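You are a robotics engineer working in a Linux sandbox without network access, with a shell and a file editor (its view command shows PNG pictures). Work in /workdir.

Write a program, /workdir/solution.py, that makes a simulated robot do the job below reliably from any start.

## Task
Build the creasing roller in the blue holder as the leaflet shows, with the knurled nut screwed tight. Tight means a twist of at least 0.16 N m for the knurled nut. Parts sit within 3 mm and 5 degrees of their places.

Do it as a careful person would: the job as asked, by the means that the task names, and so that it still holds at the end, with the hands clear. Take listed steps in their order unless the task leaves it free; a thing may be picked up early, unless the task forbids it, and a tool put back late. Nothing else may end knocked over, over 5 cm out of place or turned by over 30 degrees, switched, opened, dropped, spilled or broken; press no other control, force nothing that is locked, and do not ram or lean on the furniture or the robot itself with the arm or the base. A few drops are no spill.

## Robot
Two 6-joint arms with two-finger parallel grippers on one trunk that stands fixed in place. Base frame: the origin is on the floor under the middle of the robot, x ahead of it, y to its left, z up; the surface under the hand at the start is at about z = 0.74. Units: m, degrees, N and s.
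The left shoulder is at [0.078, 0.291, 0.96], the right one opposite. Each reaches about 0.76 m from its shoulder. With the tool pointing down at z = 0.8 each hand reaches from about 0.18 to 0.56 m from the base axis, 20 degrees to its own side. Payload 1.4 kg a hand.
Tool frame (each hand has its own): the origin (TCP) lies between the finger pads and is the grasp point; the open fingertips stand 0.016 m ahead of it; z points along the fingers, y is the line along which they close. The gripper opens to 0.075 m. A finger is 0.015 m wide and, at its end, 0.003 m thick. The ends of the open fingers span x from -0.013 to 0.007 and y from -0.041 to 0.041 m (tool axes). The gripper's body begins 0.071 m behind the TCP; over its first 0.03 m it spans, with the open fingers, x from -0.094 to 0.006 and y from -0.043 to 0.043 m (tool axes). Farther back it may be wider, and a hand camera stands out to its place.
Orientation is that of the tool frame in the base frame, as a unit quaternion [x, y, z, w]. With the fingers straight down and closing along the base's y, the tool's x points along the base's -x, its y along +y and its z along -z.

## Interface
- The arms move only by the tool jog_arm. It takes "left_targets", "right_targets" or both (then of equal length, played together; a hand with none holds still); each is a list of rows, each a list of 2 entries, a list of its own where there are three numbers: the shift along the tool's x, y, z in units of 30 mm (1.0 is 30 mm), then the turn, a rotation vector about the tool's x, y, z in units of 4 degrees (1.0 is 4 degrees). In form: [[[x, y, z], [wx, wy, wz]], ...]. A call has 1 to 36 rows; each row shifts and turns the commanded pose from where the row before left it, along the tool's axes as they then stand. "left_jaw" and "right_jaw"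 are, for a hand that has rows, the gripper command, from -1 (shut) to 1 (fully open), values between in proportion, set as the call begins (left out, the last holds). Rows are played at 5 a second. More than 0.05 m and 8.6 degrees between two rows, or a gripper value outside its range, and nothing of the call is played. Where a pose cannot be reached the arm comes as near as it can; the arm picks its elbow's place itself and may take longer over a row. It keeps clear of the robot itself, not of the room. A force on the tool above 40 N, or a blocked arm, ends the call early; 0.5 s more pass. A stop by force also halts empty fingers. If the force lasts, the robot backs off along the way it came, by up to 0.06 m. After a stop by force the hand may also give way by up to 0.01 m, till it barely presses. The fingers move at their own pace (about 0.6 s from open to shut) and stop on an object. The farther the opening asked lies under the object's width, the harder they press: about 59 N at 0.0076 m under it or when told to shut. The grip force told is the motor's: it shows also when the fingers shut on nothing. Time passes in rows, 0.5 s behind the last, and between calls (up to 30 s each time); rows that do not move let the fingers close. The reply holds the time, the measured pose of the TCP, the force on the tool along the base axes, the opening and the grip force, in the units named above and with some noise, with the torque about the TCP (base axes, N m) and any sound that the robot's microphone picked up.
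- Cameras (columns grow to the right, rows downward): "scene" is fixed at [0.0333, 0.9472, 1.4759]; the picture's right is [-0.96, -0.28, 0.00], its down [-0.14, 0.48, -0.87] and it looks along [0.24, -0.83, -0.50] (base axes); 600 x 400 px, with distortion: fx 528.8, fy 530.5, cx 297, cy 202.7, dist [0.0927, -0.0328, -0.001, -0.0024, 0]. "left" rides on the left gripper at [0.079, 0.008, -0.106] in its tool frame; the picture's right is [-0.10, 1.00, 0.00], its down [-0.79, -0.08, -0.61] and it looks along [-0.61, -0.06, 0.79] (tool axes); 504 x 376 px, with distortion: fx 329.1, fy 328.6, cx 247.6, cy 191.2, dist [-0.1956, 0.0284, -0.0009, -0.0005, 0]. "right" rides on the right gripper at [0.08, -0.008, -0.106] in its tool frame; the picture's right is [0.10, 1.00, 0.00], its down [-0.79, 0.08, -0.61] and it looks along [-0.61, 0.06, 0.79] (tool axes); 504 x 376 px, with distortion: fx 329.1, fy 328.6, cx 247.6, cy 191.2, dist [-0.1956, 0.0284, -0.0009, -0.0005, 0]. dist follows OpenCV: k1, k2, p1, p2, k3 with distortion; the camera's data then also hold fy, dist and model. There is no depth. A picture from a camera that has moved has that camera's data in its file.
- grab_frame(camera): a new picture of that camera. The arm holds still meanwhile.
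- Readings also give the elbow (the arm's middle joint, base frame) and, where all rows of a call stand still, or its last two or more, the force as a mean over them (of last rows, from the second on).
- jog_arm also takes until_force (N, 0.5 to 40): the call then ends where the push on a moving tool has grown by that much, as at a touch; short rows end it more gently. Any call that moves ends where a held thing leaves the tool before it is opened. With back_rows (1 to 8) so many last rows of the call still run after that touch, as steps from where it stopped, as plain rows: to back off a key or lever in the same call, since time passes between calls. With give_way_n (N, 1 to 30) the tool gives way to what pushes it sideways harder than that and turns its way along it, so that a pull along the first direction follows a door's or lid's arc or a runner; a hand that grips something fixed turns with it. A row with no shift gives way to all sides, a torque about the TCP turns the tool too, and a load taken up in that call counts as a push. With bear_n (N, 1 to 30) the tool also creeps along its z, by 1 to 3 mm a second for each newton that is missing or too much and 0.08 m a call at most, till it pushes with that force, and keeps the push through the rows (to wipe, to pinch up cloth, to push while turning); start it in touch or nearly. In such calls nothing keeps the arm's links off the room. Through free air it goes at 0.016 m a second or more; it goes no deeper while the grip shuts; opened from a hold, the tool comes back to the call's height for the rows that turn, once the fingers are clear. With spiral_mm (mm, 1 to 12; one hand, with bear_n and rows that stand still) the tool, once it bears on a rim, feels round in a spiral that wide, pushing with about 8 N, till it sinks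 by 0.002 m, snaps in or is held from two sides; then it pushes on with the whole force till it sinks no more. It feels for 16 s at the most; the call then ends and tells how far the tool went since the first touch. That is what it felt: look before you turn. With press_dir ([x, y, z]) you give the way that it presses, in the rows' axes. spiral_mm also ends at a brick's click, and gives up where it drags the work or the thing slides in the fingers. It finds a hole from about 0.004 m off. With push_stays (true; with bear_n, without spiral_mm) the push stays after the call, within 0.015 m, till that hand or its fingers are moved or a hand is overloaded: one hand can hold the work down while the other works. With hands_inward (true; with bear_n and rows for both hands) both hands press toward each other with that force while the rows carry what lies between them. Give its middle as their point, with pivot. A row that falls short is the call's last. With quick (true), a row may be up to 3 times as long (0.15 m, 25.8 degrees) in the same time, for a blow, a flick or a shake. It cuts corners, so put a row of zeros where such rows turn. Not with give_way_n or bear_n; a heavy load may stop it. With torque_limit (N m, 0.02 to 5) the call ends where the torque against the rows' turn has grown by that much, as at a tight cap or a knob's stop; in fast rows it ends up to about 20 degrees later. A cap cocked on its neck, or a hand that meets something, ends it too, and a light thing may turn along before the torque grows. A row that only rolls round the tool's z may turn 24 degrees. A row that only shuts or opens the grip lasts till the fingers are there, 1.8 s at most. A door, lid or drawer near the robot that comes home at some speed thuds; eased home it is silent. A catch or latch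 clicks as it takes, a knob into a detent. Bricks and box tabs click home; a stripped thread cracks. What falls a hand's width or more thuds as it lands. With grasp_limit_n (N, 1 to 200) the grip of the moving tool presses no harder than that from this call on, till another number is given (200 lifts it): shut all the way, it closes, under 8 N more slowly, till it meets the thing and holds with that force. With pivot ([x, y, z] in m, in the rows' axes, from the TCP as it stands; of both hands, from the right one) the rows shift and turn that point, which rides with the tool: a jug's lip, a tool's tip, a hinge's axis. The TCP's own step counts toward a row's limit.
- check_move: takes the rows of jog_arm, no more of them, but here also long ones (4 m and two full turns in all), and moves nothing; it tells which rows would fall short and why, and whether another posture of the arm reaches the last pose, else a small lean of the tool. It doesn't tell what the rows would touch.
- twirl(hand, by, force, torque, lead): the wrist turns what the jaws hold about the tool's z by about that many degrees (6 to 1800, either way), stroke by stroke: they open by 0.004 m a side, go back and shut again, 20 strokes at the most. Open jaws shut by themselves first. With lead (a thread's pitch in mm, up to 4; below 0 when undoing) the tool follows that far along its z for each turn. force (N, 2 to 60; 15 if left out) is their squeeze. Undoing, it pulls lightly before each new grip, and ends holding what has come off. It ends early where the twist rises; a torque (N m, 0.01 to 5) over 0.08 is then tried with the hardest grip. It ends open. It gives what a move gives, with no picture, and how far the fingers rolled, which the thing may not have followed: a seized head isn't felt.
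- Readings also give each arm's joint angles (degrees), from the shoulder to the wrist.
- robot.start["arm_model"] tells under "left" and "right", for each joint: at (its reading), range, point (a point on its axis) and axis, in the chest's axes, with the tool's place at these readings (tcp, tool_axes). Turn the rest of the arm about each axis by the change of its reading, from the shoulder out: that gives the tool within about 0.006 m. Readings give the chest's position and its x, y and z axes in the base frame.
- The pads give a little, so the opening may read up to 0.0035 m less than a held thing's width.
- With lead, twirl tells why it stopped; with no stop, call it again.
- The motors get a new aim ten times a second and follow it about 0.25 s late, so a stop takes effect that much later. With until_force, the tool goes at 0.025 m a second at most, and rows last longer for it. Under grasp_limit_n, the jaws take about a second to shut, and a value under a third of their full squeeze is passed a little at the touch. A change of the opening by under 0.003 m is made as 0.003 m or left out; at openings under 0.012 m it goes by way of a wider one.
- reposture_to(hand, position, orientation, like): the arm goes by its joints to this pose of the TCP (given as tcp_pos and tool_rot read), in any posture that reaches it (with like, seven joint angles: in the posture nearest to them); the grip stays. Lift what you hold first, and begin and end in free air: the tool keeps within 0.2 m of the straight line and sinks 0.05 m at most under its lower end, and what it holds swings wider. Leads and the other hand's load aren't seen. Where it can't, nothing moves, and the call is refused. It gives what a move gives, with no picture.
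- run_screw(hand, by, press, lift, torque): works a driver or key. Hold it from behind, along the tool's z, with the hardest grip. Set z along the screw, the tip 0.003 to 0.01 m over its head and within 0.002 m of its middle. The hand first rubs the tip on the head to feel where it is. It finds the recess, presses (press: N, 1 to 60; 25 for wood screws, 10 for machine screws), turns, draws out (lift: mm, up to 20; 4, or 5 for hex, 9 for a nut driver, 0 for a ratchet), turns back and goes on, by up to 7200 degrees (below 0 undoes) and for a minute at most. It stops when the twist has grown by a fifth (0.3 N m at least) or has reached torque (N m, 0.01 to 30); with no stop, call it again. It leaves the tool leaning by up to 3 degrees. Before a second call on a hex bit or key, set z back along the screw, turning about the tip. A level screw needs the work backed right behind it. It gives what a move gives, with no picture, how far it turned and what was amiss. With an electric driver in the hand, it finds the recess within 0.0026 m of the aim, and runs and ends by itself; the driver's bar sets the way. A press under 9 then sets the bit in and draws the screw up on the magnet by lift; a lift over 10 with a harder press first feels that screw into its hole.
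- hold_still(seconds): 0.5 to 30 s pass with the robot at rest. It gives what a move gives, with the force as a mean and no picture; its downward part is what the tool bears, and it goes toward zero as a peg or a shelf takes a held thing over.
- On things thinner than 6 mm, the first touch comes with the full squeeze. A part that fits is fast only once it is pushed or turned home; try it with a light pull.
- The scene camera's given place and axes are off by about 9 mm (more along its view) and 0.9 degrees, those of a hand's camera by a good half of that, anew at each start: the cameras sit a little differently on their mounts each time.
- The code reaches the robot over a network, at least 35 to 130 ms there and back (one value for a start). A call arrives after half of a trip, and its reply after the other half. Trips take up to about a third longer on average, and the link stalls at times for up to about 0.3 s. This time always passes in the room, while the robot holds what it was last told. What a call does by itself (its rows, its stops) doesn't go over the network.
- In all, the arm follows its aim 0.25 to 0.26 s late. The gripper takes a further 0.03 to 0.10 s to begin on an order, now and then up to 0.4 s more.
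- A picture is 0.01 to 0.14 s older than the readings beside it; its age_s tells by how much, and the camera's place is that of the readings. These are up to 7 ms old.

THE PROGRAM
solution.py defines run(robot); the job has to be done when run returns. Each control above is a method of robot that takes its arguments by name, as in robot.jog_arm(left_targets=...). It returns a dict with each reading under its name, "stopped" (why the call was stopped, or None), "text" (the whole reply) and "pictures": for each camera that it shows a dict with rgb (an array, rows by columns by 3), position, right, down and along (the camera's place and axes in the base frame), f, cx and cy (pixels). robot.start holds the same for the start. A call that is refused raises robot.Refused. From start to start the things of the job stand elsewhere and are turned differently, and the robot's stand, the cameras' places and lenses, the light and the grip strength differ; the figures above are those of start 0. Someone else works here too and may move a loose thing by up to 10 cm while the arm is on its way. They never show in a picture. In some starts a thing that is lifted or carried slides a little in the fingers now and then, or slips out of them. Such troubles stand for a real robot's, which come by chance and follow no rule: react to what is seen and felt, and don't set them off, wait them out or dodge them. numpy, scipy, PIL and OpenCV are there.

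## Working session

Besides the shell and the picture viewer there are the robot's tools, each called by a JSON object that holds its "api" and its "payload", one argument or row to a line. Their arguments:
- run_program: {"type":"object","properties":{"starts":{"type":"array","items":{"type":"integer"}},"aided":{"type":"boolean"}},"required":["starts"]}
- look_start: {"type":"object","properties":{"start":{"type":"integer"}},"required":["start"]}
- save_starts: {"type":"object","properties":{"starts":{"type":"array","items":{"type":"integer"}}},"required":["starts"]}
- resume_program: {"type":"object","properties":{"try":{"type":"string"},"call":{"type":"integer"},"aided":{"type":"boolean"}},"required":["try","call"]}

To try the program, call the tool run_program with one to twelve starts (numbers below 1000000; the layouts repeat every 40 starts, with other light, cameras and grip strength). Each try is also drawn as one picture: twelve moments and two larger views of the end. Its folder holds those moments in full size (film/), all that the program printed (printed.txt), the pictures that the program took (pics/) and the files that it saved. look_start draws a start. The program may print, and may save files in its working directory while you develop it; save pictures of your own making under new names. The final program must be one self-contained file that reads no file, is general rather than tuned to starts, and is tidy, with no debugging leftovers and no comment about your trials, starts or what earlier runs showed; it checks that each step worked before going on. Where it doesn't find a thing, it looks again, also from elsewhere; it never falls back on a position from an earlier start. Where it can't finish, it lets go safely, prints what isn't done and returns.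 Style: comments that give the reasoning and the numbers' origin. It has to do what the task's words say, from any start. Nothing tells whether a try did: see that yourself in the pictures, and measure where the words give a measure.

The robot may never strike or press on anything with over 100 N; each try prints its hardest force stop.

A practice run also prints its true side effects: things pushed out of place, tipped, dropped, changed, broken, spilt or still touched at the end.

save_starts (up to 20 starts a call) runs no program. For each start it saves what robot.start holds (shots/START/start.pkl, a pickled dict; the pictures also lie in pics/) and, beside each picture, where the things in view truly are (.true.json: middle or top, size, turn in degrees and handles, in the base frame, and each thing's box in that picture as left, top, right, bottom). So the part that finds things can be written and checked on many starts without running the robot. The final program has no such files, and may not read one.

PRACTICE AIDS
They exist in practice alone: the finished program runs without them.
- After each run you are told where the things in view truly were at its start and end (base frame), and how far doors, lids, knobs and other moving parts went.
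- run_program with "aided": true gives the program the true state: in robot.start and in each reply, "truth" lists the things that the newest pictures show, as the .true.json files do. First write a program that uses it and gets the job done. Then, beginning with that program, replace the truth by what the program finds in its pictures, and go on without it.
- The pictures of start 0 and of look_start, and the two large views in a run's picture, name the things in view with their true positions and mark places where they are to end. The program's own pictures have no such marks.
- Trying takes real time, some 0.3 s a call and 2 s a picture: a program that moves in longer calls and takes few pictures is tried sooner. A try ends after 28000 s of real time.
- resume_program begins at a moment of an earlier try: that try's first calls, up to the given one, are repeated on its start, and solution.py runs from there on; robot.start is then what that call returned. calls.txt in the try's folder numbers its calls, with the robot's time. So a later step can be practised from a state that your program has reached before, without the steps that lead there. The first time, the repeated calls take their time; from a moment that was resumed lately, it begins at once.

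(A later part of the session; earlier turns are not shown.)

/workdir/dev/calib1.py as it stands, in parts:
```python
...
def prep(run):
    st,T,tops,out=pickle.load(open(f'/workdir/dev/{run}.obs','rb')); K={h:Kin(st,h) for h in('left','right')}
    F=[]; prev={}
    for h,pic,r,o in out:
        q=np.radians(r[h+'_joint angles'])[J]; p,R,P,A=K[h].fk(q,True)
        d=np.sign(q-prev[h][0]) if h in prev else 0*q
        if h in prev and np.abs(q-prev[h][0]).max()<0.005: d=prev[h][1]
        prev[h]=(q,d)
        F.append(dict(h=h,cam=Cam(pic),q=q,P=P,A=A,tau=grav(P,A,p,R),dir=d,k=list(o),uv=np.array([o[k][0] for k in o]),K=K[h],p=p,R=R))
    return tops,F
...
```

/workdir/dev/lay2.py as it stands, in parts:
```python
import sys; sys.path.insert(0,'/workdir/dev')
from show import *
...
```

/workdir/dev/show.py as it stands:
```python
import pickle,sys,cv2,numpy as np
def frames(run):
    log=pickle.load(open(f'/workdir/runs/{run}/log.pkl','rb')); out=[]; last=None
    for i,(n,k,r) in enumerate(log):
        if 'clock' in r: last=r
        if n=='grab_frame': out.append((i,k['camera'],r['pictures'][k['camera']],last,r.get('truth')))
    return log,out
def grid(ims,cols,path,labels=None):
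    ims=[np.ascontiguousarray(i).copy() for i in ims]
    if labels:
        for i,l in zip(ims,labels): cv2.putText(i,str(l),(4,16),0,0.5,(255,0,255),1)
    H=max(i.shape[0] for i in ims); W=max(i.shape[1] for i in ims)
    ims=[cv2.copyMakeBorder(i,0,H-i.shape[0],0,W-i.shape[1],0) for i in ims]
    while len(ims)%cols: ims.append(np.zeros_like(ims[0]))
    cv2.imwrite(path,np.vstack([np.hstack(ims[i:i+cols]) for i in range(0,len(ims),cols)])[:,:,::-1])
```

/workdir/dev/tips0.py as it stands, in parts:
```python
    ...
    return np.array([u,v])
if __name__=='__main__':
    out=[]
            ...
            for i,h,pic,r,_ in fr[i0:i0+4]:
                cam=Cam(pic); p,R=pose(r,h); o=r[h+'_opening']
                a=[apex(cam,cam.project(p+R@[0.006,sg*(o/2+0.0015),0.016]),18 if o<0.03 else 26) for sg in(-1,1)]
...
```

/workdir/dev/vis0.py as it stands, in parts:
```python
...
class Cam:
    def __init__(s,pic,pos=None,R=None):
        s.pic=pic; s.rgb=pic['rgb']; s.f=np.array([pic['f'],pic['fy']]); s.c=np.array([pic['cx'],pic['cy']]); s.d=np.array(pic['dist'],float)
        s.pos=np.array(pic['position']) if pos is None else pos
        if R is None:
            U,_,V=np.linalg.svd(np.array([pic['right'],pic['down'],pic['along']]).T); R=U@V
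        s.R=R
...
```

View /workdir/v/a.png

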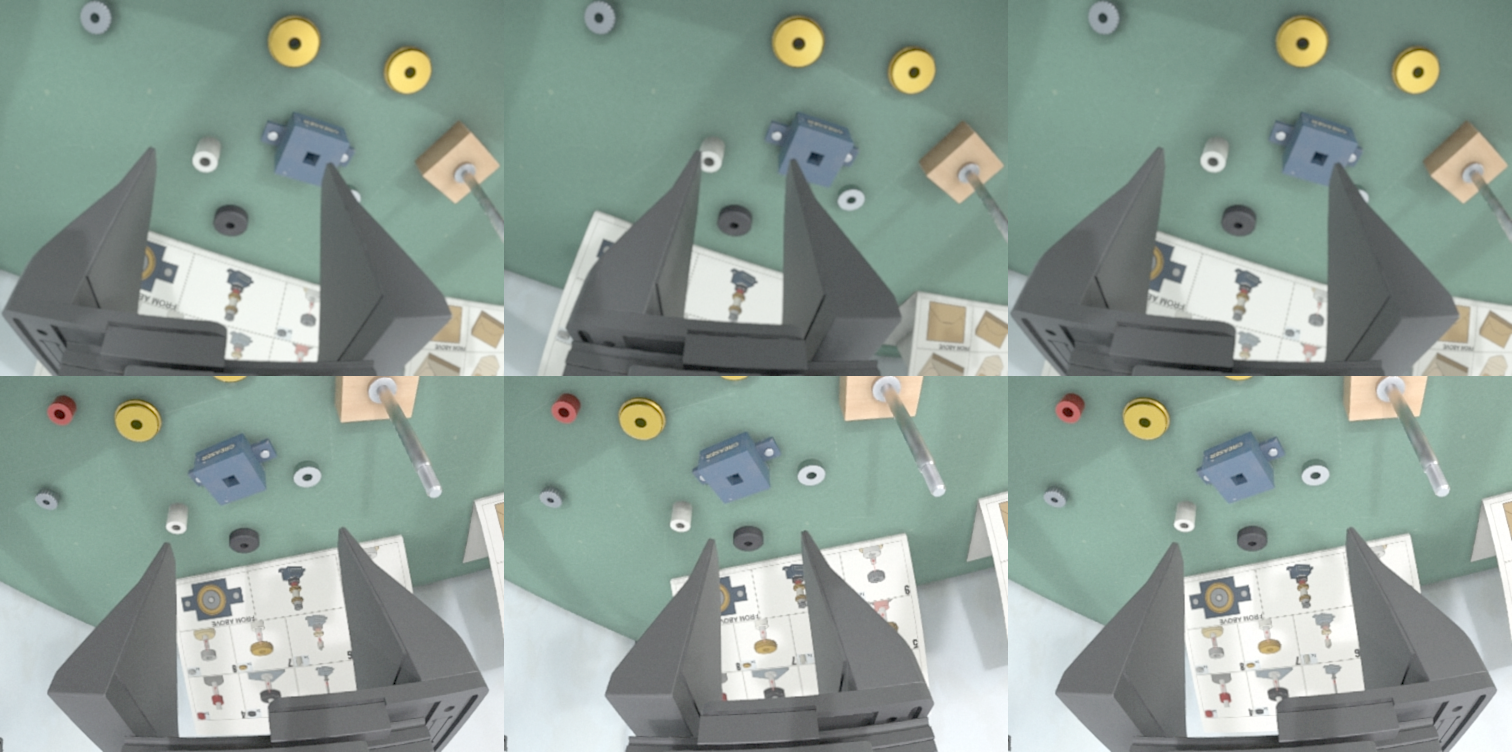

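```bash
mkdir -p /workdir/src; cd /workdir/src
cat > a_base.py <<'EOF'
"""Builds the creasing roller: spindle into the holder, six rings on, knurled nut tight."""
from collections import namedtuple
from itertools import product

import cv2
import numpy as np
from scipy import ndimage

# ----------------------------------------------------------------------------------------
# The job. Sizes (m) and colours were measured on the parts; the order is the leaflet's.
# ----------------------------------------------------------------------------------------
TABLE = 0.74
Ring = namedtuple("Ring", "name radius bore height")
FEED_WHEEL = Ring("feed wheel", 0.023, 0.0063, 0.018)
SHORT_SPACER = Ring("short spacer", 0.013, 0.0063, 0.016)
CREASING_WHEEL = Ring("creasing wheel", 0.024, 0.0063, 0.014)
LONG_SPACER = Ring("long spacer", 0.013, 0.0063, 0.032)
COLLAR = Ring("steel collar", 0.016, 0.0063, 0.012)
NUT = Ring("knurled nut", 0.0155, 0.005, 0.015)
STACK = (FEED_WHEEL, SHORT_SPACER, CREASING_WHEEL, LONG_SPACER, CREASING_WHEEL, COLLAR)

Box = namedtuple("Box", "name half height")
HOLDER = Box("holder", 0.030, 0.034)
BLOCK = Box("spindle block", 0.035, 0.030)
SOCKET = 0.0075                 # half the width of the holder's square socket

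# The spindle, measured up from the end of its square foot.
FOOT, FLANGE, SHOULDER, TIP = 0.022, 0.028, 0.132, 0.153
FLANGE_RADIUS, SHAFT_RADIUS, THREAD_RADIUS = 0.013, 0.006, 0.005

WIDE = 0.075                    # the gripper's full opening
UP = np.array([0.0, 0.0, 1.0])


class Trouble(Exception):
    """A step that could not be done."""


# ----------------------------------------------------------------------------------------
# Poses are 4 x 4 matrices.
# ----------------------------------------------------------------------------------------
def turn(vector):
    return cv2.Rodrigues(np.asarray(vector, float))[0]


def turn_vector(rotation):
    return cv2.Rodrigues(np.ascontiguousarray(rotation))[0].ravel()


def pose(place=(0, 0, 0), rotation=np.eye(3)):
    result = np.eye(4)
    result[:3, :3], result[:3, 3] = rotation, place
    return result


def squared(axes):
    """The rotation nearest to three rounded axes."""
    u, _, v = np.linalg.svd(np.transpose(axes))
    return u @ v


def inverse(p):
    return pose(-p[:3, :3].T @ p[:3, 3], p[:3, :3].T)


def apply(p, points):
    return np.asarray(points) @ p[:3, :3].T + p[:3, 3]


def nudge(six):
    """The pose of a shift and a rotation vector."""
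    return pose(six[:3], turn(six[3:]))


def gap(a, b):
    """Shift and rotation vector, in base axes, that lead from pose a to pose b."""
    return np.concatenate([b[:3, 3] - a[:3, 3], turn_vector(b[:3, :3] @ a[:3, :3].T)])


def moved(p, six):
    return pose(p[:3, 3] + six[:3], turn(six[3:]) @ p[:3, :3])


def raised(p, height):
    return pose(height * UP) @ p


def spun(degrees, place=(0, 0, 0)):
    """An upright frame, turned about the vertical."""
    return pose(place, turn(np.radians(degrees) * UP))


def leaning(tilt):
    """Tool axes with the fingers pointing down and, by tilt degrees, along +x."""
    return turn([0, -np.radians(tilt), 0]) @ np.diag([-1.0, 1.0, -1.0])


def circle(radius, z=0.0, count=24):
    angle = np.arange(count) * 2 * np.pi / count
    return np.stack([radius * np.cos(angle), radius * np.sin(angle), np.full(count, z)], 1)


def unit(vectors):
    return vectors / np.linalg.norm(vectors, axis=-1, keepdims=True)


def finger_corners(opening, side):
    """Hull of one finger in the tool frame: thin at its end, flaring toward the rail."""
    corners = np.array([(0.006, 0, 0.016), (0.006, 0.003, 0.016), (-0.006, 0, 0.016),
                        (-0.006, 0.003, 0.016), (0.006, -0.002, -0.065), (0.006, 0.026, -0.060),
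                        (-0.085, -0.002, -0.060), (-0.085, 0.026, -0.060)])
    return (corners + (0, opening / 2, 0)) * (1, side, 1)


# ----------------------------------------------------------------------------------------
# An arm's kinematics, with the errors that lie between its readings and the truth.
# ----------------------------------------------------------------------------------------
class Kinematics:
    """Six joints and the tool as a chain of frames, each with its z along the joint's axis.

    The errors of an arm are 60 numbers: a small shift and turn of each of the 7 frames (the
    turn about z is the joint's zero error), the flex of each joint under its load, the play
    of each joint, and the camera's seat on the hand.
    """
    FLEX, PLAY, SEAT, COUNT = slice(42, 48), slice(48, 54), slice(54, 60), 60
    # How large each may be (m, rad, rad per N m): zero errors reach a few degrees.
    SPREAD = np.concatenate([np.tile([0.0015] * 3 + [0.004, 0.004, 0.03], 6),
                             [0.001] * 3 + [0.004] * 3, [0.002] * 3 + [0.01] * 3, [0.002] * 6,
                             [0.004] * 3 + [0.008] * 3])
    # Rough masses (kg) between one frame and the next; only their pattern matters.
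    MASSES = np.array([0.0, 1.2, 0.9, 0.4, 0.4, 0.7])

    def __init__(self, start, name):
        model, chest = start["arm_model"][name], np.array(start["chest position"])
        self.joints = [i for i, (low, high) in enumerate(model["range"]) if high > low]
        self.zero = np.radians(model["at"])[self.joints]
        self.low, self.high = np.radians(model["range"])[self.joints].T
        frames = [np.eye(4)]
        for i in self.joints:
            z = unit(np.array(model["axis"][i]))
            x = unit(np.cross(z, np.eye(3)[np.argmin(abs(z))]))
            frames.append(pose(chest + model["point"][i], np.stack([x, np.cross(z, x), z], 1)))
        frames.append(pose(chest + model["tcp"], squared(model["tool_axes"])))
        self.links = [inverse(a) @ b for a, b in zip(frames, frames[1:])]
        self.shoulder = frames[1][:3, 3]
        self.seat = inverse(frames[-1]) @ Camera.place(start["pictures"][name])

    def chain(self, angles, errors=np.zeros((7, 6))):
        frames, frame = [], np.eye(4)
        for link, angle, error in zip(self.links, [*(angles - self.zero), 0.0], errors):
            frame = frame @ link @ pose(error[:3], turn([error[3], error[4], 0])
                                        @ turn([0, 0, error[5] + angle]))
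            frames.append(frame)
        return np.array(frames)

    def solve(self, target, angles):
        """Joint angles for a tool pose, found from a guess, and whether they reach it."""
        for _ in range(25):
            frames = self.chain(angles)
            miss = gap(frames[6], target) * (1, 1, 1, 0.2, 0.2, 0.2)
            if miss @ miss < 1e-10:
                break
            axes, arms = frames[:6, :3, 2], frames[6, :3, 3] - frames[:6, :3, 3]
            slope = np.hstack([np.cross(axes, arms), 0.2 * axes])
            step = np.linalg.solve(slope @ slope.T + 1e-5 * np.eye(6), slope @ miss)
            angles = np.clip(angles + step * min(1, 0.5 / abs(step).max()), self.low, self.high)
        return angles, miss @ miss < 1e-8

    def posture(self, angles, play):
        """What the errors depend on: the angles, the joints' loads and their side of play."""
        frames = self.chain(angles)
        places = frames[:, :3, 3]
        middles = (places[:-1] + places[1:]) / 2
        middles[5] = places[5] + 0.04 * frames[6, :3, 2]
        loads = [frames[j, :3, 2] @ np.cross(self.MASSES[j:] @ (middles[j:] - places[j]),
                                             -9.81 * UP) for j in range(6)]
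        return Posture(angles, np.array(loads), play, inverse(frames[6]))

    def true_chain(self, posture, errors):
        local = errors[:42].reshape(7, 6).copy()
        local[:6, 5] += errors[self.FLEX] * posture.loads + errors[self.PLAY] * posture.play
        return self.chain(posture.angles, local)

    def distortion(self, posture, errors):
        """The motion that takes the tool from where it is read to where it is."""
        return self.true_chain(posture, errors)[6] @ posture.undo

    def camera(self, posture, errors, reading):
        """The camera's true pose, and how each error shifts and turns it (6 x 60)."""
        frames = self.true_chain(posture, errors)
        eye = frames[6] @ posture.undo @ reading @ nudge(errors[self.SEAT])
        frames = np.concatenate([frames, [eye]])
        axes = frames[:, :3, :3].transpose(0, 2, 1)
        slope = np.zeros((8, 6, 6))
        slope[:, :3, :3] = slope[:, 3:, 3:] = axes
        slope[:, 3:, :3] = np.cross(axes, (eye[:3, 3] - frames[:, :3, 3])[:, None])
        joints = slope[:6, 5]
        return eye, np.vstack([*slope[:7], joints * posture.loads[:, None],
                               joints * posture.play[:, None], slope[7]]).T


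Posture = namedtuple("Posture", "angles loads play undo")
EOF
cat > b_vision.py <<'EOF'


# ----------------------------------------------------------------------------------------
# Pictures.
# ----------------------------------------------------------------------------------------
class Camera:
    """A lens (OpenCV's model) and the pose from which it looks."""

    def __init__(self, picture):
        self.focal = np.array([picture["f"], picture["fy"]])
        self.centre = np.array([picture["cx"], picture["cy"]])
        self.dist = np.array(picture["dist"], float)
        self.pose = self.place(picture)

    @staticmethod
    def place(picture):
        return pose(picture["position"], squared([picture[k] for k in ("right", "down", "along")]))

    def distort(self, flat):
        k1, k2, p1, p2, k3 = self.dist
        x, y = flat[..., 0], flat[..., 1]
        r2 = x * x + y * y
        k = 1 + r2 * (k1 + r2 * (k2 + r2 * k3))
        return np.stack([x * k + 2 * p1 * x * y + p2 * (r2 + 2 * x * x),
                         y * k + 2 * p2 * x * y + p1 * (r2 + 2 * y * y)], -1)

    def project(self, points):
        """Pixels of points. What is far outside the view stays outside the picture."""
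        local = (points - self.pose[:3, 3]) @ self.pose[:3, :3]
        flat = local[..., :2] / np.maximum(local[..., 2:], 1e-3)
        flat /= np.maximum(np.linalg.norm(flat, axis=-1, keepdims=True) / 1.5, 1)
        return self.distort(flat) * self.focal + self.centre

    def slope(self, points):
        """Pixels per metre for a shift of each point along the base's axes (n x 2 x 3)."""
        pixels = self.project(points[:, None] + 1e-6 * np.eye(4, 3))
        return (pixels[:, :3] - pixels[:, 3:]).transpose(0, 2, 1) / 1e-6

    def ray(self, pixels):
        seen = (np.asarray(pixels, float) - self.centre) / self.focal
        flat = seen.copy()
        for _ in range(15):
            flat += seen - self.distort(flat)
        return np.concatenate([flat, np.ones_like(flat[..., :1])], -1) @ self.pose[:3, :3].T

    def at_height(self, pixels, z):
        ray = self.ray(pixels)
        return self.pose[:3, 3] + ray * (z - self.pose[2, 3]) / ray[..., 2:]


def sample(image, pixels):
    """The image's values at pixels, by linear interpolation."""
    at = [pixels[..., 1], pixels[..., 0]]
    if image.ndim == 2:
        return ndimage.map_coordinates(image, at, order=1, mode="nearest")
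    return np.stack([sample(image[..., c], pixels) for c in range(image.shape[2])], -1)


# Each tint is a test on (green, blue, light) as Photo.tones has them. The mat's green is 0.2.
TINTS = {
    "mat": lambda g, b, l: (g > 0.13) & (g < 0.32) & (abs(b) < 0.35),
    "gold": lambda g, b, l: (g > 0.2) & (b < -0.7),
    "red": lambda g, b, l: (g < -0.18) & (b < -0.5),
    "black": lambda g, b, l: (abs(g) < 0.08) & (abs(b + 0.05) < 0.22) & (l < -0.3),
    "pale": lambda g, b, l: (abs(g) < 0.08) & (abs(b + 0.08) < 0.22) & (l >= -0.3),
    "blue": lambda g, b, l: (abs(g) < 0.11) & (b > 0.14),
    "wood": lambda g, b, l: (abs(g - 0.03) < 0.11) & (b < -0.33),
}


def has_tint(tones, tint):
    return TINTS[tint](tones[..., 0], tones[..., 1], tones[..., 2])


class Photo:
    """One picture of a hand camera, with the searches that are run on it."""

    def __init__(self, picture):
        self.camera = Camera(picture)
        self.rgb = cv2.GaussianBlur(picture["rgb"].astype(np.float32), (0, 0), 0.6)
        # Ratios of colours do not change with shade; taken against the mat's own, they
        # do not change with the light or the camera's cast either.
        red, green, blue = np.log(self.rgb + 6).transpose(2, 0, 1)
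        self.tones = np.dstack([green - (red + blue) / 2, blue - red,
                                np.max([red, green, blue], 0)])
        mat = has_tint(self.tones, "mat")
        if mat.any():
            self.tones[..., 1:] -= np.median(self.tones[mat], 0)[1:]
        self.free = np.ones(mat.shape, np.uint8)
        self.free[:3] = self.free[-3:] = self.free[:, :3] = self.free[:, -3:] = 0

    def hide(self, points, margin=7):
        """Leaves the hull of these points out of all searches."""
        hull = cv2.convexHull(self.camera.project(points).round().astype(np.int32))
        cv2.fillPoly(self.free, [hull], 0)
        cv2.polylines(self.free, [hull], True, 0, margin)

    def shows(self, points):
        return sample(self.free, self.camera.project(points)) > 0

    def plan(self, z, low, high, cell=0.001):
        """The picture laid onto the level z: points, their tones, and which are in view."""
        xs, ys = (np.arange(a, b, cell) for a, b in zip(low, high))
        points = np.stack(np.broadcast_arrays(xs[:, None], ys[None], z), -1)
        u, v = self.camera.project(points).astype(np.float32).transpose(2, 0, 1)
        return (points, cv2.remap(self.tones, u, v, cv2.INTER_LINEAR),
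                cv2.remap(self.free, u, v, cv2.INTER_NEAREST) > 0)

    def edges(self, pixels, normals, reach, rising=False):
        """Offset (px) and strength of the edge nearest to each pixel, along its normal."""
        steps = np.arange(-reach - 1, reach + 1.01, 0.5)
        profile = sample(self.rgb, pixels[:, None] + steps[:, None] * normals[:, None])
        change, steps = profile[:, 2:] - profile[:, :-2], steps[1:-1]
        strength = (np.maximum(change.sum(2) / np.sqrt(3), 0) if rising
                    else np.linalg.norm(change, axis=2))
        best = np.argmax((strength * np.exp(-0.5 * (steps / (reach + 0.5)) ** 2))[:, 1:-1], 1) + 1
        rows = np.arange(len(best))
        for _ in range(2):
            uphill = np.sign(strength[rows, best + 1] - strength[rows, best - 1]).astype(int)
            uphill *= strength[rows, best + uphill] > strength[rows, best]
            best = np.clip(best + uphill, 1, len(steps) - 2)
        a, b, c = (strength[rows, best + k] for k in (-1, 0, 1))
        return steps[best] + 0.25 * np.clip((a - c) / np.minimum(a - 2 * b + c, -1e-6), -1, 1), b

    def fit(self, outline, values, spread, reaches, rising=False):
        """Fits an outline to the picture's edges.

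        outline(values) gives points and the directions in which the edge runs at them,
        counterclockwise round the shape. Returns the values, the share of points that lie
        on an edge, and for each point the edge's pixel, its normal and whether it counts.
        """
        start = values = np.array(values, float)
        prior = np.diag(1 / np.square(spread))
        for reach in reaches:
            points, along = outline(values)
            pixels = self.camera.project(points)
            normals = unit((self.camera.project(points + 1e-5 * along) - pixels)[:, ::-1] * (-1, 1))
            offsets, strength = self.edges(pixels, normals, reach, rising)
            usable = (sample(self.free, pixels) > 0) & (strength > 1.5)
            slope = np.stack([((self.camera.project(outline(values + step)[0]) - pixels) * normals)
                              .sum(1) / 1e-6 for step in 1e-6 * np.eye(len(values))], 1)
            trust = usable * np.minimum(strength / (np.median(strength) + 1e-6), 1) / 0.3 ** 2
            weights = trust
            for _ in range(6):
                change = np.linalg.solve(slope.T * weights @ slope + prior,
                                         slope.T * weights @ offsets + prior @ (start - values))
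                misfit = offsets - slope @ change
                weights = trust / (1 + (misfit / (0.25 * reach)) ** 2)
            values = values + change
        good = usable & (abs(misfit) < 0.7)
        return Fit(values, good.mean(), pixels + offsets[:, None] * normals, normals, good)

    def fit_circle(self, frame, radius, reaches, rising=False):
        """A circle in a frame's x-y plane. The values are its middle's x, y and its radius."""
        rim = circle(1.0, count=40)
        along = np.cross(UP, rim) @ frame[:3, :3].T
        return self.fit(lambda v: (apply(frame, v[2] * rim + (v[0], v[1], 0)), along),
                        [0, 0, radius], [0.005, 0.005, 0.003], reaches, rising)


Fit = namedtuple("Fit", "values support pixels normals good")
# What one picture says of one thing: its kind and (x, y, yaw), and measurements, each of
# which puts a point of the thing on a line through a pixel, give or take sigma pixels.
Sighting = namedtuple("Sighting", "kind place points pixels normals sigma")
WORKPLACE = ((0.14, -0.50), (0.76, 0.50))


def point_sighting(kind, place, point, pixel, sigma):
    return Sighting(kind, np.array(place), np.array([point] * 2), np.array([pixel] * 2),
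                    np.eye(2), np.full(2, sigma))


def pale_kind(photo, pixel, bore):
    """Tells the long spacer, the collar and the nut apart by their rim against their bore."""
    best = (np.inf, None)
    for kind in (LONG_SPACER, COLLAR, NUT):
        middle = photo.camera.at_height(pixel, TABLE + kind.height)
        scale = (photo.camera.pose[2, 3] - middle[2]) / (photo.camera.pose[2, 3] - BORE_LEVEL)
        # The rim is read where no wall of the ring shows beyond it: on its far half.
        spokes = circle(1.0, count=32)
        spokes = spokes[spokes @ unit(middle - photo.camera.pose[:3, 3]) > 0]
        radii = np.arange(0.009, 0.020, 0.0002)
        points = middle + radii[:, None, None] * spokes
        change = np.linalg.norm(np.gradient(sample(photo.rgb, photo.camera.project(points)),
                                            axis=0), axis=2)
        rim = radii[np.argmax(np.median(change, 1))]
        # Blur makes a bright face look wider and its bore narrower by the same amount.
        wider, narrower = rim - kind.radius, kind.bore - bore * scale
        DEBUG.append((kind.name, wider, narrower))
        misfit = np.hypot((wider - narrower) / 0.0004, (wider + narrower - 0.0004) / 0.0008)
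        best = min(best, (misfit, kind))
    return best[1] if best[0] < 4 else None


BORE_LEVEL = TABLE + 0.017      # about the top of most rings
DEBUG = []


def find_rings(photo):
    """Rings that lie flat: a dark bore in a face of one tint."""
    points, tones, seen = photo.plan(BORE_LEVEL, *WORKPLACE)
    light = cv2.GaussianBlur(tones[..., 2], (0, 0), 1.2)
    around = np.zeros((21, 21), np.uint8)
    spokes = circle(9.5, count=12)[:, :2].round().astype(int)   # mm: on every ring's face
    around[tuple((spokes + 10).T)] = 1
    score = ((cv2.erode(light, around) - cv2.GaussianBlur(light, (0, 0), 1.6))
             * cv2.erode(seen.astype(np.uint8), around, borderValue=0))
    found = []
    for cell in np.argwhere((score > 0.15) & (score == cv2.dilate(score, np.ones((15, 15))))):
        face = tones[tuple((cell + spokes).T)]
        tint = next((t for t in ("gold", "red", "black", "pale")
                     if has_tint(np.median(face, 0), t)), None)
        if tint is None or face[:, 0].std() > 0.07:
            continue
        guess = points[tuple(cell)]
        bore = photo.fit_circle(pose(guess), 0.0058, (3, 2, 1.5), rising=True)
        if bore.support < 0.8 or not 0.0035 < bore.values[2] < 0.0078:
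            continue
        pixel = photo.camera.project(guess + (*bore.values[:2], 0))
        kind = ({"gold": CREASING_WHEEL, "red": SHORT_SPACER, "black": FEED_WHEEL}.get(tint)
                or pale_kind(photo, pixel, bore.values[2]))
        if kind:
            top = photo.camera.at_height(pixel, TABLE + kind.height)
            found.append(point_sighting(kind, (*top[:2], 0), top[2] * UP, pixel, 0.15))
    return found


def square(half, z, count):
    """Points along a square's sides, clear of its corners, and the sides' directions."""
    side = np.stack([np.full(count, half), np.linspace(-0.75, 0.75, count) * half,
                     np.full(count, z)], 1)
    quarters = [turn(k * np.pi / 2 * UP) for k in range(4)]
    return (np.vstack([side @ q.T for q in quarters]),
            np.repeat([q[:, 1] for q in quarters], count, 0))


def placed(place):
    return pose((place[0], place[1], 0), turn(place[2] * UP))


def find_box(photo, kind):
    """The square top of the holder or the block: a patch of its tint with edges all round."""
    z, size = TABLE + kind.height, round(2000 * kind.half / 2)
    points, tones, seen = photo.plan(z, *WORKPLACE, cell=0.002)
    tinted = has_tint(tones, "blue" if kind is HOLDER else "wood") & seen
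    fill = cv2.blur(tinted.astype(np.float32), (size, size))
    # The top fills its own square, and little of its tint lies well outside that.
    fill -= 1.5 * cv2.blur(tinted.astype(np.float32), (3 * size, 3 * size))
    if fill.max() < 0.35:
        return None
    middle = points[np.unravel_index(np.argmax(fill), fill.shape)][:2]
    points, tones, seen = photo.plan(z, middle - 0.08, middle + 0.08)
    tinted = (has_tint(tones, "blue" if kind is HOLDER else "wood") * 1.0).astype(np.float32)
    rims = np.sqrt(sum(np.square(g).sum(2) for g in np.gradient(tones, axis=(0, 1))))
    rims = cv2.GaussianBlur(np.minimum(rims, 0.08) / 0.08 * seen, (0, 0), 1).astype(np.float32)
    model, along = square(kind.half, z, 12)
    if kind is HOLDER:
        model, along = (np.vstack(both) for both in zip((model, along), square(SOCKET, z, 6)))
    inside = square(kind.half - 0.004, z, 6)[0]
    best = (0, None)
    for yaw in np.radians(np.arange(-45, 45, 3)):
        score = 0
        for image, spots in ((rims, model), (tinted, inside)):
            comb = np.zeros((101, 101), np.float32)
            comb[tuple((spots @ turn(yaw * UP).T * 1000 + 50).round().astype(int)[:, :2].T)] = 1
            score = score + cv2.filter2D(image, -1, comb / comb.sum(), borderType=cv2.BORDER_CONSTANT)
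        cell = np.unravel_index(np.argmax(score), score.shape)
        best = max(best, (score[cell], (*points[cell][:2], yaw)))

    # The fourth value lets the outline grow: the camera's height may still be off.
    def outline(v):
        return apply(placed(v), model * (1 + v[3], 1 + v[3], 1)), along @ turn(v[2] * UP).T

    fit = photo.fit(outline, (*best[1], 0), (0.005, 0.005, 0.1, 0.03), (3, 2, 1.5))
    sides = fit.good[:48].reshape(4, 12).sum(1)
    if fit.support < 0.6 or np.sort(sides)[1] < 5 or abs(fit.values[3]) > 0.08:
        return None
    good = fit.good
    return Sighting(kind, fit.values[:3], model[good], fit.pixels[good], fit.normals[good],
                    np.full(good.sum(), 0.6))


def find_fingertip(photo, expected):
    """The pixel of a fingertip's near corner, where it stands out against the mat."""
    u, v = expected.round().astype(int)
    tones = cv2.GaussianBlur(photo.tones[v - 32:v + 50, u - 32:u + 32], (0, 0), 0.8)
    labels = ndimage.label((tones[..., 0] < 0.12) & (tones[..., 2] < -0.15))[0]
    rising = labels[-1][labels[-1] > 0]
    if not rising.size:
        return None
    rows, columns = np.nonzero(labels == np.bincount(rising).argmax())
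    top = rows.min()
    tip = np.array([columns[rows <= top + 2].mean() + u - 32, top + v - 32])
    beside = sample(photo.tones, tip + [(0, -6), (-9, 0), (9, 0), (-12, 5), (12, 5)])
    if top < 3 or (rows == top + 5).sum() > 13 or not has_tint(beside, "mat").all():
        return None
    for _ in range(2):
        tip[1] -= photo.edges(tip + [(-1, 0), (0, 0), (1, 0)],
                              np.tile([0.0, -1], (3, 1)), 3, True)[0].mean()
        out = np.repeat([(-1.0, 0), (1.0, 0)], 2, 0)
        flanks = photo.edges(tip + [(-4, 3), (-4, 4), (4, 3), (4, 4)], out, 3, True)[0]
        tip[0] += flanks @ out[:, 0] / 4
    return tip
EOF
cat > c_map.py <<'EOF'


# ----------------------------------------------------------------------------------------
# The map: where things lie and what the arms' errors are, fitted together to all pictures.
# ----------------------------------------------------------------------------------------
class Mark:
    """A thing at one place. When it is moved, it gets a new mark."""

    def __init__(self, kind, index):
        self.kind, self.slot = kind, slice(index, index + 3)
        self.seen = self.missed = 0
        self.gone = False


# slack is the part of the joints' errors that is new in each picture.
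View = namedtuple("View", "name posture reading camera sightings slack")


class Map:
    SLACK = np.radians(0.03)    # what the arm's model leaves unexplained, per joint

    def __init__(self, arms):
        self.arms = arms
        self.slots = {name: slice(i * Kinematics.COUNT, (i + 1) * Kinematics.COUNT)
                      for i, name in enumerate(arms)}
        self.spread = np.tile(Kinematics.SPREAD, len(arms))
        self.values, self.prior = np.zeros_like(self.spread), np.zeros_like(self.spread)
        self.covariance = np.diag(self.spread ** 2)
        self.views, self.marks = [], []
        self.tips = {name: ([], []) for name in arms}
        self.lens = {}

    def errors(self, name):
        return self.values[self.slots[name]]

    def place(self, mark):
        return self.values[mark.slot]

    def seat(self, name):
        """The camera's true pose in the tool frame."""
        return self.arms[name].seat @ nudge(self.errors(name)[Kinematics.SEAT])

    def aim(self, view):
        """Sets the view's camera to its true pose; returns how the errors move it."""
        eye, slope = self.arms[view.name].camera(view.posture, self.errors(view.name),
                                                 view.reading)
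        view.camera.pose = moved(eye, slope[:, 5:36:6] @ view.slack)
        return slope

    def misfit(self, view, motion, pairs):
        """Misfits (px) of (mark, sighting) pairs, and their slopes by the values and slack."""
        counts = [len(s.points) for _, s in pairs]
        points = np.vstack([apply(placed(self.place(m)), s.points) for m, s in pairs])
        pixels, normals = (np.vstack([s[k] for _, s in pairs]) for k in (3, 4))
        misfit = ((pixels - view.camera.project(points)) * normals).sum(1)
        by_point = np.einsum("ni,nij->nj", normals, view.camera.slope(points))
        by_arm = np.hstack([-by_point,
                            np.cross(by_point, points - view.camera.pose[:3, 3])]) @ motion
        slope = np.zeros((len(misfit), len(self.values)))
        slope[:, self.slots[view.name]] = by_arm
        for (mark, _), end, count in zip(pairs, np.cumsum(counts), counts):
            rows = slice(end - count, end)
            spoke = points[rows, :2] - self.place(mark)[:2]
            x, y = by_point[rows, :2].T
            slope[rows, mark.slot] = np.stack([x, y, y * spoke[:, 0] - x * spoke[:, 1]], 1)
        return misfit, slope, by_arm[:, 5:36:6]

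    def tip_misfit(self, name):
        """The open fingertips in the picture tie the camera to the hand that carries it."""
        camera = self.lens[name]
        camera.pose = self.seat(name)
        points = np.array([(0.006, side * (WIDE / 2 + 0.0015), 0.016) for side in (-1, 1)])
        misfit = np.array([np.median(found, 0) for found in self.tips[name]]) - camera.project(points)
        by_point = camera.slope(points)
        by_turn = np.cross(by_point, (points - camera.pose[:3, 3])[:, None])
        slope = np.zeros((4, len(self.values)))
        slope[:, self.slots[name]][:, Kinematics.SEAT] = np.concatenate(
            [-by_point @ camera.pose[:3, :3], by_turn @ camera.pose[:3, :3]], 2).reshape(4, 6)
        return misfit.ravel(), slope

    def refine(self):
        """One Gauss-Newton step, with each view's slack eliminated and outliers damped."""
        normal = np.diag(self.spread ** -2)
        pull = (self.prior - self.values) / self.spread ** 2
        for name, tips in self.tips.items():
            if all(tips):
                misfit, slope = self.tip_misfit(name)
                normal += slope.T @ slope / 0.3 ** 2
                pull += slope.T @ misfit / 0.3 ** 2
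        follow = []
        for view in filter(lambda v: v.sightings, self.views):
            misfit, slope, by_slack = self.misfit(view, self.aim(view), view.sightings)
            sigma = np.concatenate([s.sigma for _, s in view.sightings])
            weights = 1 / (sigma ** 2 + (misfit / 3) ** 2)
            own = np.linalg.inv(by_slack.T * weights @ by_slack + np.eye(6) / self.SLACK ** 2)
            shared = by_slack.T * weights @ slope
            own_pull = by_slack.T * weights @ misfit - view.slack / self.SLACK ** 2
            normal += slope.T * weights @ slope - shared.T @ own @ shared
            pull += slope.T * weights @ misfit - shared.T @ own @ own_pull
            follow.append((view, own @ own_pull, own @ shared))
        self.covariance = np.linalg.inv(normal)
        step = self.covariance @ pull
        self.values += step
        for view, alone, shared in follow:
            view.slack[:] += alone - shared @ step
        return abs(step).max()

    def match(self, view, sightings):
        """Pairs sightings with marks, the surest first; each pair narrows down the next."""
        pairs = [(m, i) for m in self.marks for i, s in enumerate(sightings)
                 if m.kind is s.kind and not m.gone]
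        if not pairs:
            return {}
        middles = []
        for mark, i in pairs:
            top = (TABLE + mark.kind.height) * UP
            pixel = view.camera.project(top + (*sightings[i].place[:2], 0))
            middles.append((mark, point_sighting(mark.kind, (), top, pixel, 1.0)))
        misfit, slope, by_slack = self.misfit(view, self.aim(view), middles)
        doubt = (slope @ self.covariance @ slope.T + by_slack @ by_slack.T * (3 * self.SLACK) ** 2
                 + 0.7 ** 2 * np.eye(len(misfit)))
        matches = {}
        while True:
            options = []
            for k, (mark, i) in enumerate(pairs):
                rows = slice(2 * k, 2 * k + 2)
                if i not in matches and mark not in matches.values():
                    distance = misfit[rows] @ np.linalg.solve(doubt[rows, rows], misfit[rows])
                    if distance < 4.5 ** 2:
                        options.append((mark.kind is CREASING_WHEEL, distance, k))
            if not options:
                return matches
            k = min(options)[2]
            matches[pairs[k][1]], rows = pairs[k][0], slice(2 * k, 2 * k + 2)
            gain = doubt[:, rows] @ np.linalg.inv(doubt[rows, rows])
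            misfit, doubt = misfit - gain @ misfit[rows], doubt - gain @ doubt[rows]

    def new_mark(self, kind, place):
        self.marks.append(Mark(kind, len(self.values)))
        self.values, self.prior = np.append(self.values, place), np.append(self.prior, place)
        self.spread = np.append(self.spread, (0.1, 0.1, 1.0))
        return self.marks[-1]

    def add(self, view, photo, sightings):
        """Takes in what a picture shows, and notes the marks that it should have shown."""
        matches = self.match(view, sightings)
        for i, sighting in enumerate(sightings):
            mark = matches.get(i) or self.new_mark(sighting.kind, sighting.place)
            # A square looks the same every quarter turn.
            quarters = round((sighting.place[2] - self.place(mark)[2]) / (np.pi / 2))
            view.sightings.append(
                (mark, sighting._replace(points=apply(spun(90 * quarters), sighting.points))))
            mark.seen, mark.missed = mark.seen + 1, 0
        self.views.append(view)
        for _ in range(8):
            if self.refine() < 3e-4:
                break
        self.aim(view)
        for mark in self.marks:
            top = np.append(self.place(mark)[:2], TABLE + mark.kind.height)
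            spots = top + circle(0.009, count=8)
            if (all(mark is not m for m, _ in view.sightings) and photo.shows(spots).all()
                    and has_tint(sample(photo.tones, photo.camera.project(spots)), "mat").mean() > 0.6):
                mark.missed += 1
                mark.gone = True
EOF
cat > /workdir/dev/build.sh <<'EOF'
#!/bin/bash
cat /workdir/src/[a-z]_*.py > /workdir/dev/lib.py
EOF
chmod +x /workdir/dev/build.sh; /workdir/dev/build.sh
cat > /workdir/dev/t_map.py <<'EOF'
import sys,time; sys.path.insert(0,'/workdir/dev')
from lib import *
import lib
from show import frames,grid
np.set_printoptions(precision=2,suppress=True,linewidth=170)
def offline(run,pick=None,draw=False):
    log,fr=frames(run); st=log[0][2]
    arms={h:Kinematics(st,h) for h in('left','right')}; M=Map(arms); prev={}; ims=[]
    for h in arms: M.lens[h]=Camera(st['pictures'][h])
    for n,(i,h,pic,r,_) in enumerate(fr):
        K=arms[h]; q=np.radians(r[h+'_joint angles'])[K.joints]
        pq,pl=prev.get(h,(K.zero,np.zeros(6))); pl=np.clip(pl+(q-pq)/np.radians(0.2),-1,1); prev[h]=(q,pl)
        if pick is not None and n not in pick: continue
        t0=time.time(); ph=Photo(pic); o=r[h+'_opening']
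        if o>0.074:
            M.lens[h].pose=K.seat
            for side,found in zip((-1,1),M.tips[h]):
                t=find_fingertip(ph,M.lens[h].project(np.array([0.006,side*0.039,0.016])))
                if t is not None: found.append(t)
        v=View(h,K.posture(q,pl),ph.camera.pose,ph.camera,[],np.zeros(6)); M.aim(v)
        hand=ph.camera.pose@inverse(M.seat(h))
        for side in(-1,1): ph.hide(apply(hand,finger_corners(o,side)))
        ph.hide(apply(hand,list(product((0.006,-0.09),(-0.07,0.07),(-0.062,-0.1)))))
        S=find_rings(ph); t1=time.time(); S+=[s for s in (find_box(ph,HOLDER),find_box(ph,BLOCK)) if s]; t2=time.time()
        M.add(v,ph,S)
        if draw:
            im=pic['rgb'].copy(); im[ph.free==0]//=2; im[ph.free==0,0]+=60
            for m,s in v.sightings:
                for p in s.pixels: cv2.circle(im,tuple(p.round().astype(int)),1,(255,0,255),-1)
                cv2.putText(im,s.kind.name[:6]+str(M.marks.index(m)),tuple(s.pixels[0].round().astype(int)+5),0,0.45,(255,255,0),1)
            ims.append(im); print(n,h,len(S),'t',round(t1-t0,2),round(t2-t1,2),round(time.time()-t2,2))
    return M,st,ims
def compare(M,st):
    T=[t for t in st['truth'] if 'size' in t and 'enve' not in t['name']]; A=[];B=[]
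    for k,m in enumerate(M.marks):
        c=[t for t in T if t['name']==m.kind.name]; p=M.place(m); d=min([p[:2]-t['centre'][:2] for t in c],key=np.linalg.norm) if c else np.zeros(2)
        print(k,m.kind.name,m.seen,m.gone,p[:2]*1e3,round(np.degrees(p[2]),1),'err',d*1e3)
        if c and m.seen>2: A.append(p[:2]); B.append(p[:2]-d)
    A=np.array(A)-np.mean(A,0); B=np.array(B)-np.mean(B,0); z=(A@[1,1j]).conj()@(B@[1,1j])/np.sum(A*A)
    print('scale',abs(z),'rot',np.degrees(np.angle(z)),'res',abs((A@[1,1j])*z/abs(z)-B@[1,1j])*1e3)
if __name__=='__main__':
    M,st,ims=offline(sys.argv[1],list(range(0,36,4))+list(range(42,78,4)),True); compare(M,st)
    grid(ims[:16],4,'/workdir/v/a.png')
EOF
cd /workdir/dev; python3 t_map.py 005_start8
```

```text
0 right 6 t 0.24 0.33 0.01
4 right 6 t 0.15 0.33 0.02
8 right 5 t 0.14 0.35 0.02
12 right 6 t 0.14 0.33 0.04
16 right 5 t 0.15 0.34 0.04
20 right 7 t 0.14 0.34 0.04
24 right 7 t 0.14 0.33 0.08
28 right 7 t 0.17 0.34 0.05
32 right 6 t 0.14 0.34 0.1
42 left 8 t 0.19 0.35 0.13
46 left 7 t 0.15 0.34 0.12
50 left 8 t 0.14 0.34 0.12
54 left 5 t 0.14 0.19 0.13
58 left 5 t 0.17 0.19 0.14
62 left 6 t 0.14 0.19 0.15
66 left 5 t 0.14 0.34 0.17
70 left 6 t 0.15 0.35 0.2
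74 left 7 t 0.18 0.19 0.2
0 creasing wheel 11 False [276.89  -1.98] 0.0 err [  3.89 -10.98]
1 long spacer 14 False [ 421.29 -174.24] 0.0 err [ -6.71 -21.24]
2 steel collar 11 True [443.94   2.38] 0.0 err [  4.94 -21.62]
3 feed wheel 12 False [ 521.   -128.29] 0.0 err [ -3.   -27.29]
4 holder 15 False [386.5  -68.16] -3.7 err [0. 0.]
5 spindle block 1 False [344.65  83.32] -20.1 err [  1.65 -38.68]
6 creasing wheel 13 False [ 284.28 -117.14] 0.0 err [ -3.72 -12.14]
7 spindle block 7 False [353.45 106.86] -20.2 err [ 10.45 -15.14]
8 knurled nut 1 True [441.84   0.27] 0.0 err [126.84 290.27]
9 short spacer 7 False [ 226.52 -171.91] 0.0 err [-7.48 -7.91]
10 knurled nut 2 True [ 299.89 -297.27] 0.0 err [-15.11  -7.27]
11 knurled nut 1 False [ 299.15 -315.84] 0.0 err [-15.85 -25.84]
12 long spacer 2 False [ 417.74 -176.46] 0.0 err [-10.26 -23.46]
13 knurled nut 1 False [432.46   1.45] 0.0 err [117.46 291.45]
14 feed wheel 3 False [ 515.66 -129.83] 0.0 err [ -8.34 -28.83]
15 holder 3 False [381.52 -68.26] -3.0 err [0. 0.]
16 creasing wheel 2 False [ 278.73 -118.5 ] 0.0 err [ -9.27 -13.5 ]
17 knurled nut 2 False [ 293.03 -311.99] 0.0 err [-21.97 -21.99]
18 steel collar 2 False [437.83   1.89] 0.0 err [ -1.17 -22.11]
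19 spindle block 1 False [347.65 106.98] -20.3 err [  4.65 -15.02]
20 short spacer 1 False [ 220.17 -175.2 ] 0.0 err [-13.83 -11.2 ]
scale 1.0007235321906403 rot 3.8706816899212555 res [0.32 1.03 0.94 1.48 0.62 1.   0.55 4.08]
```

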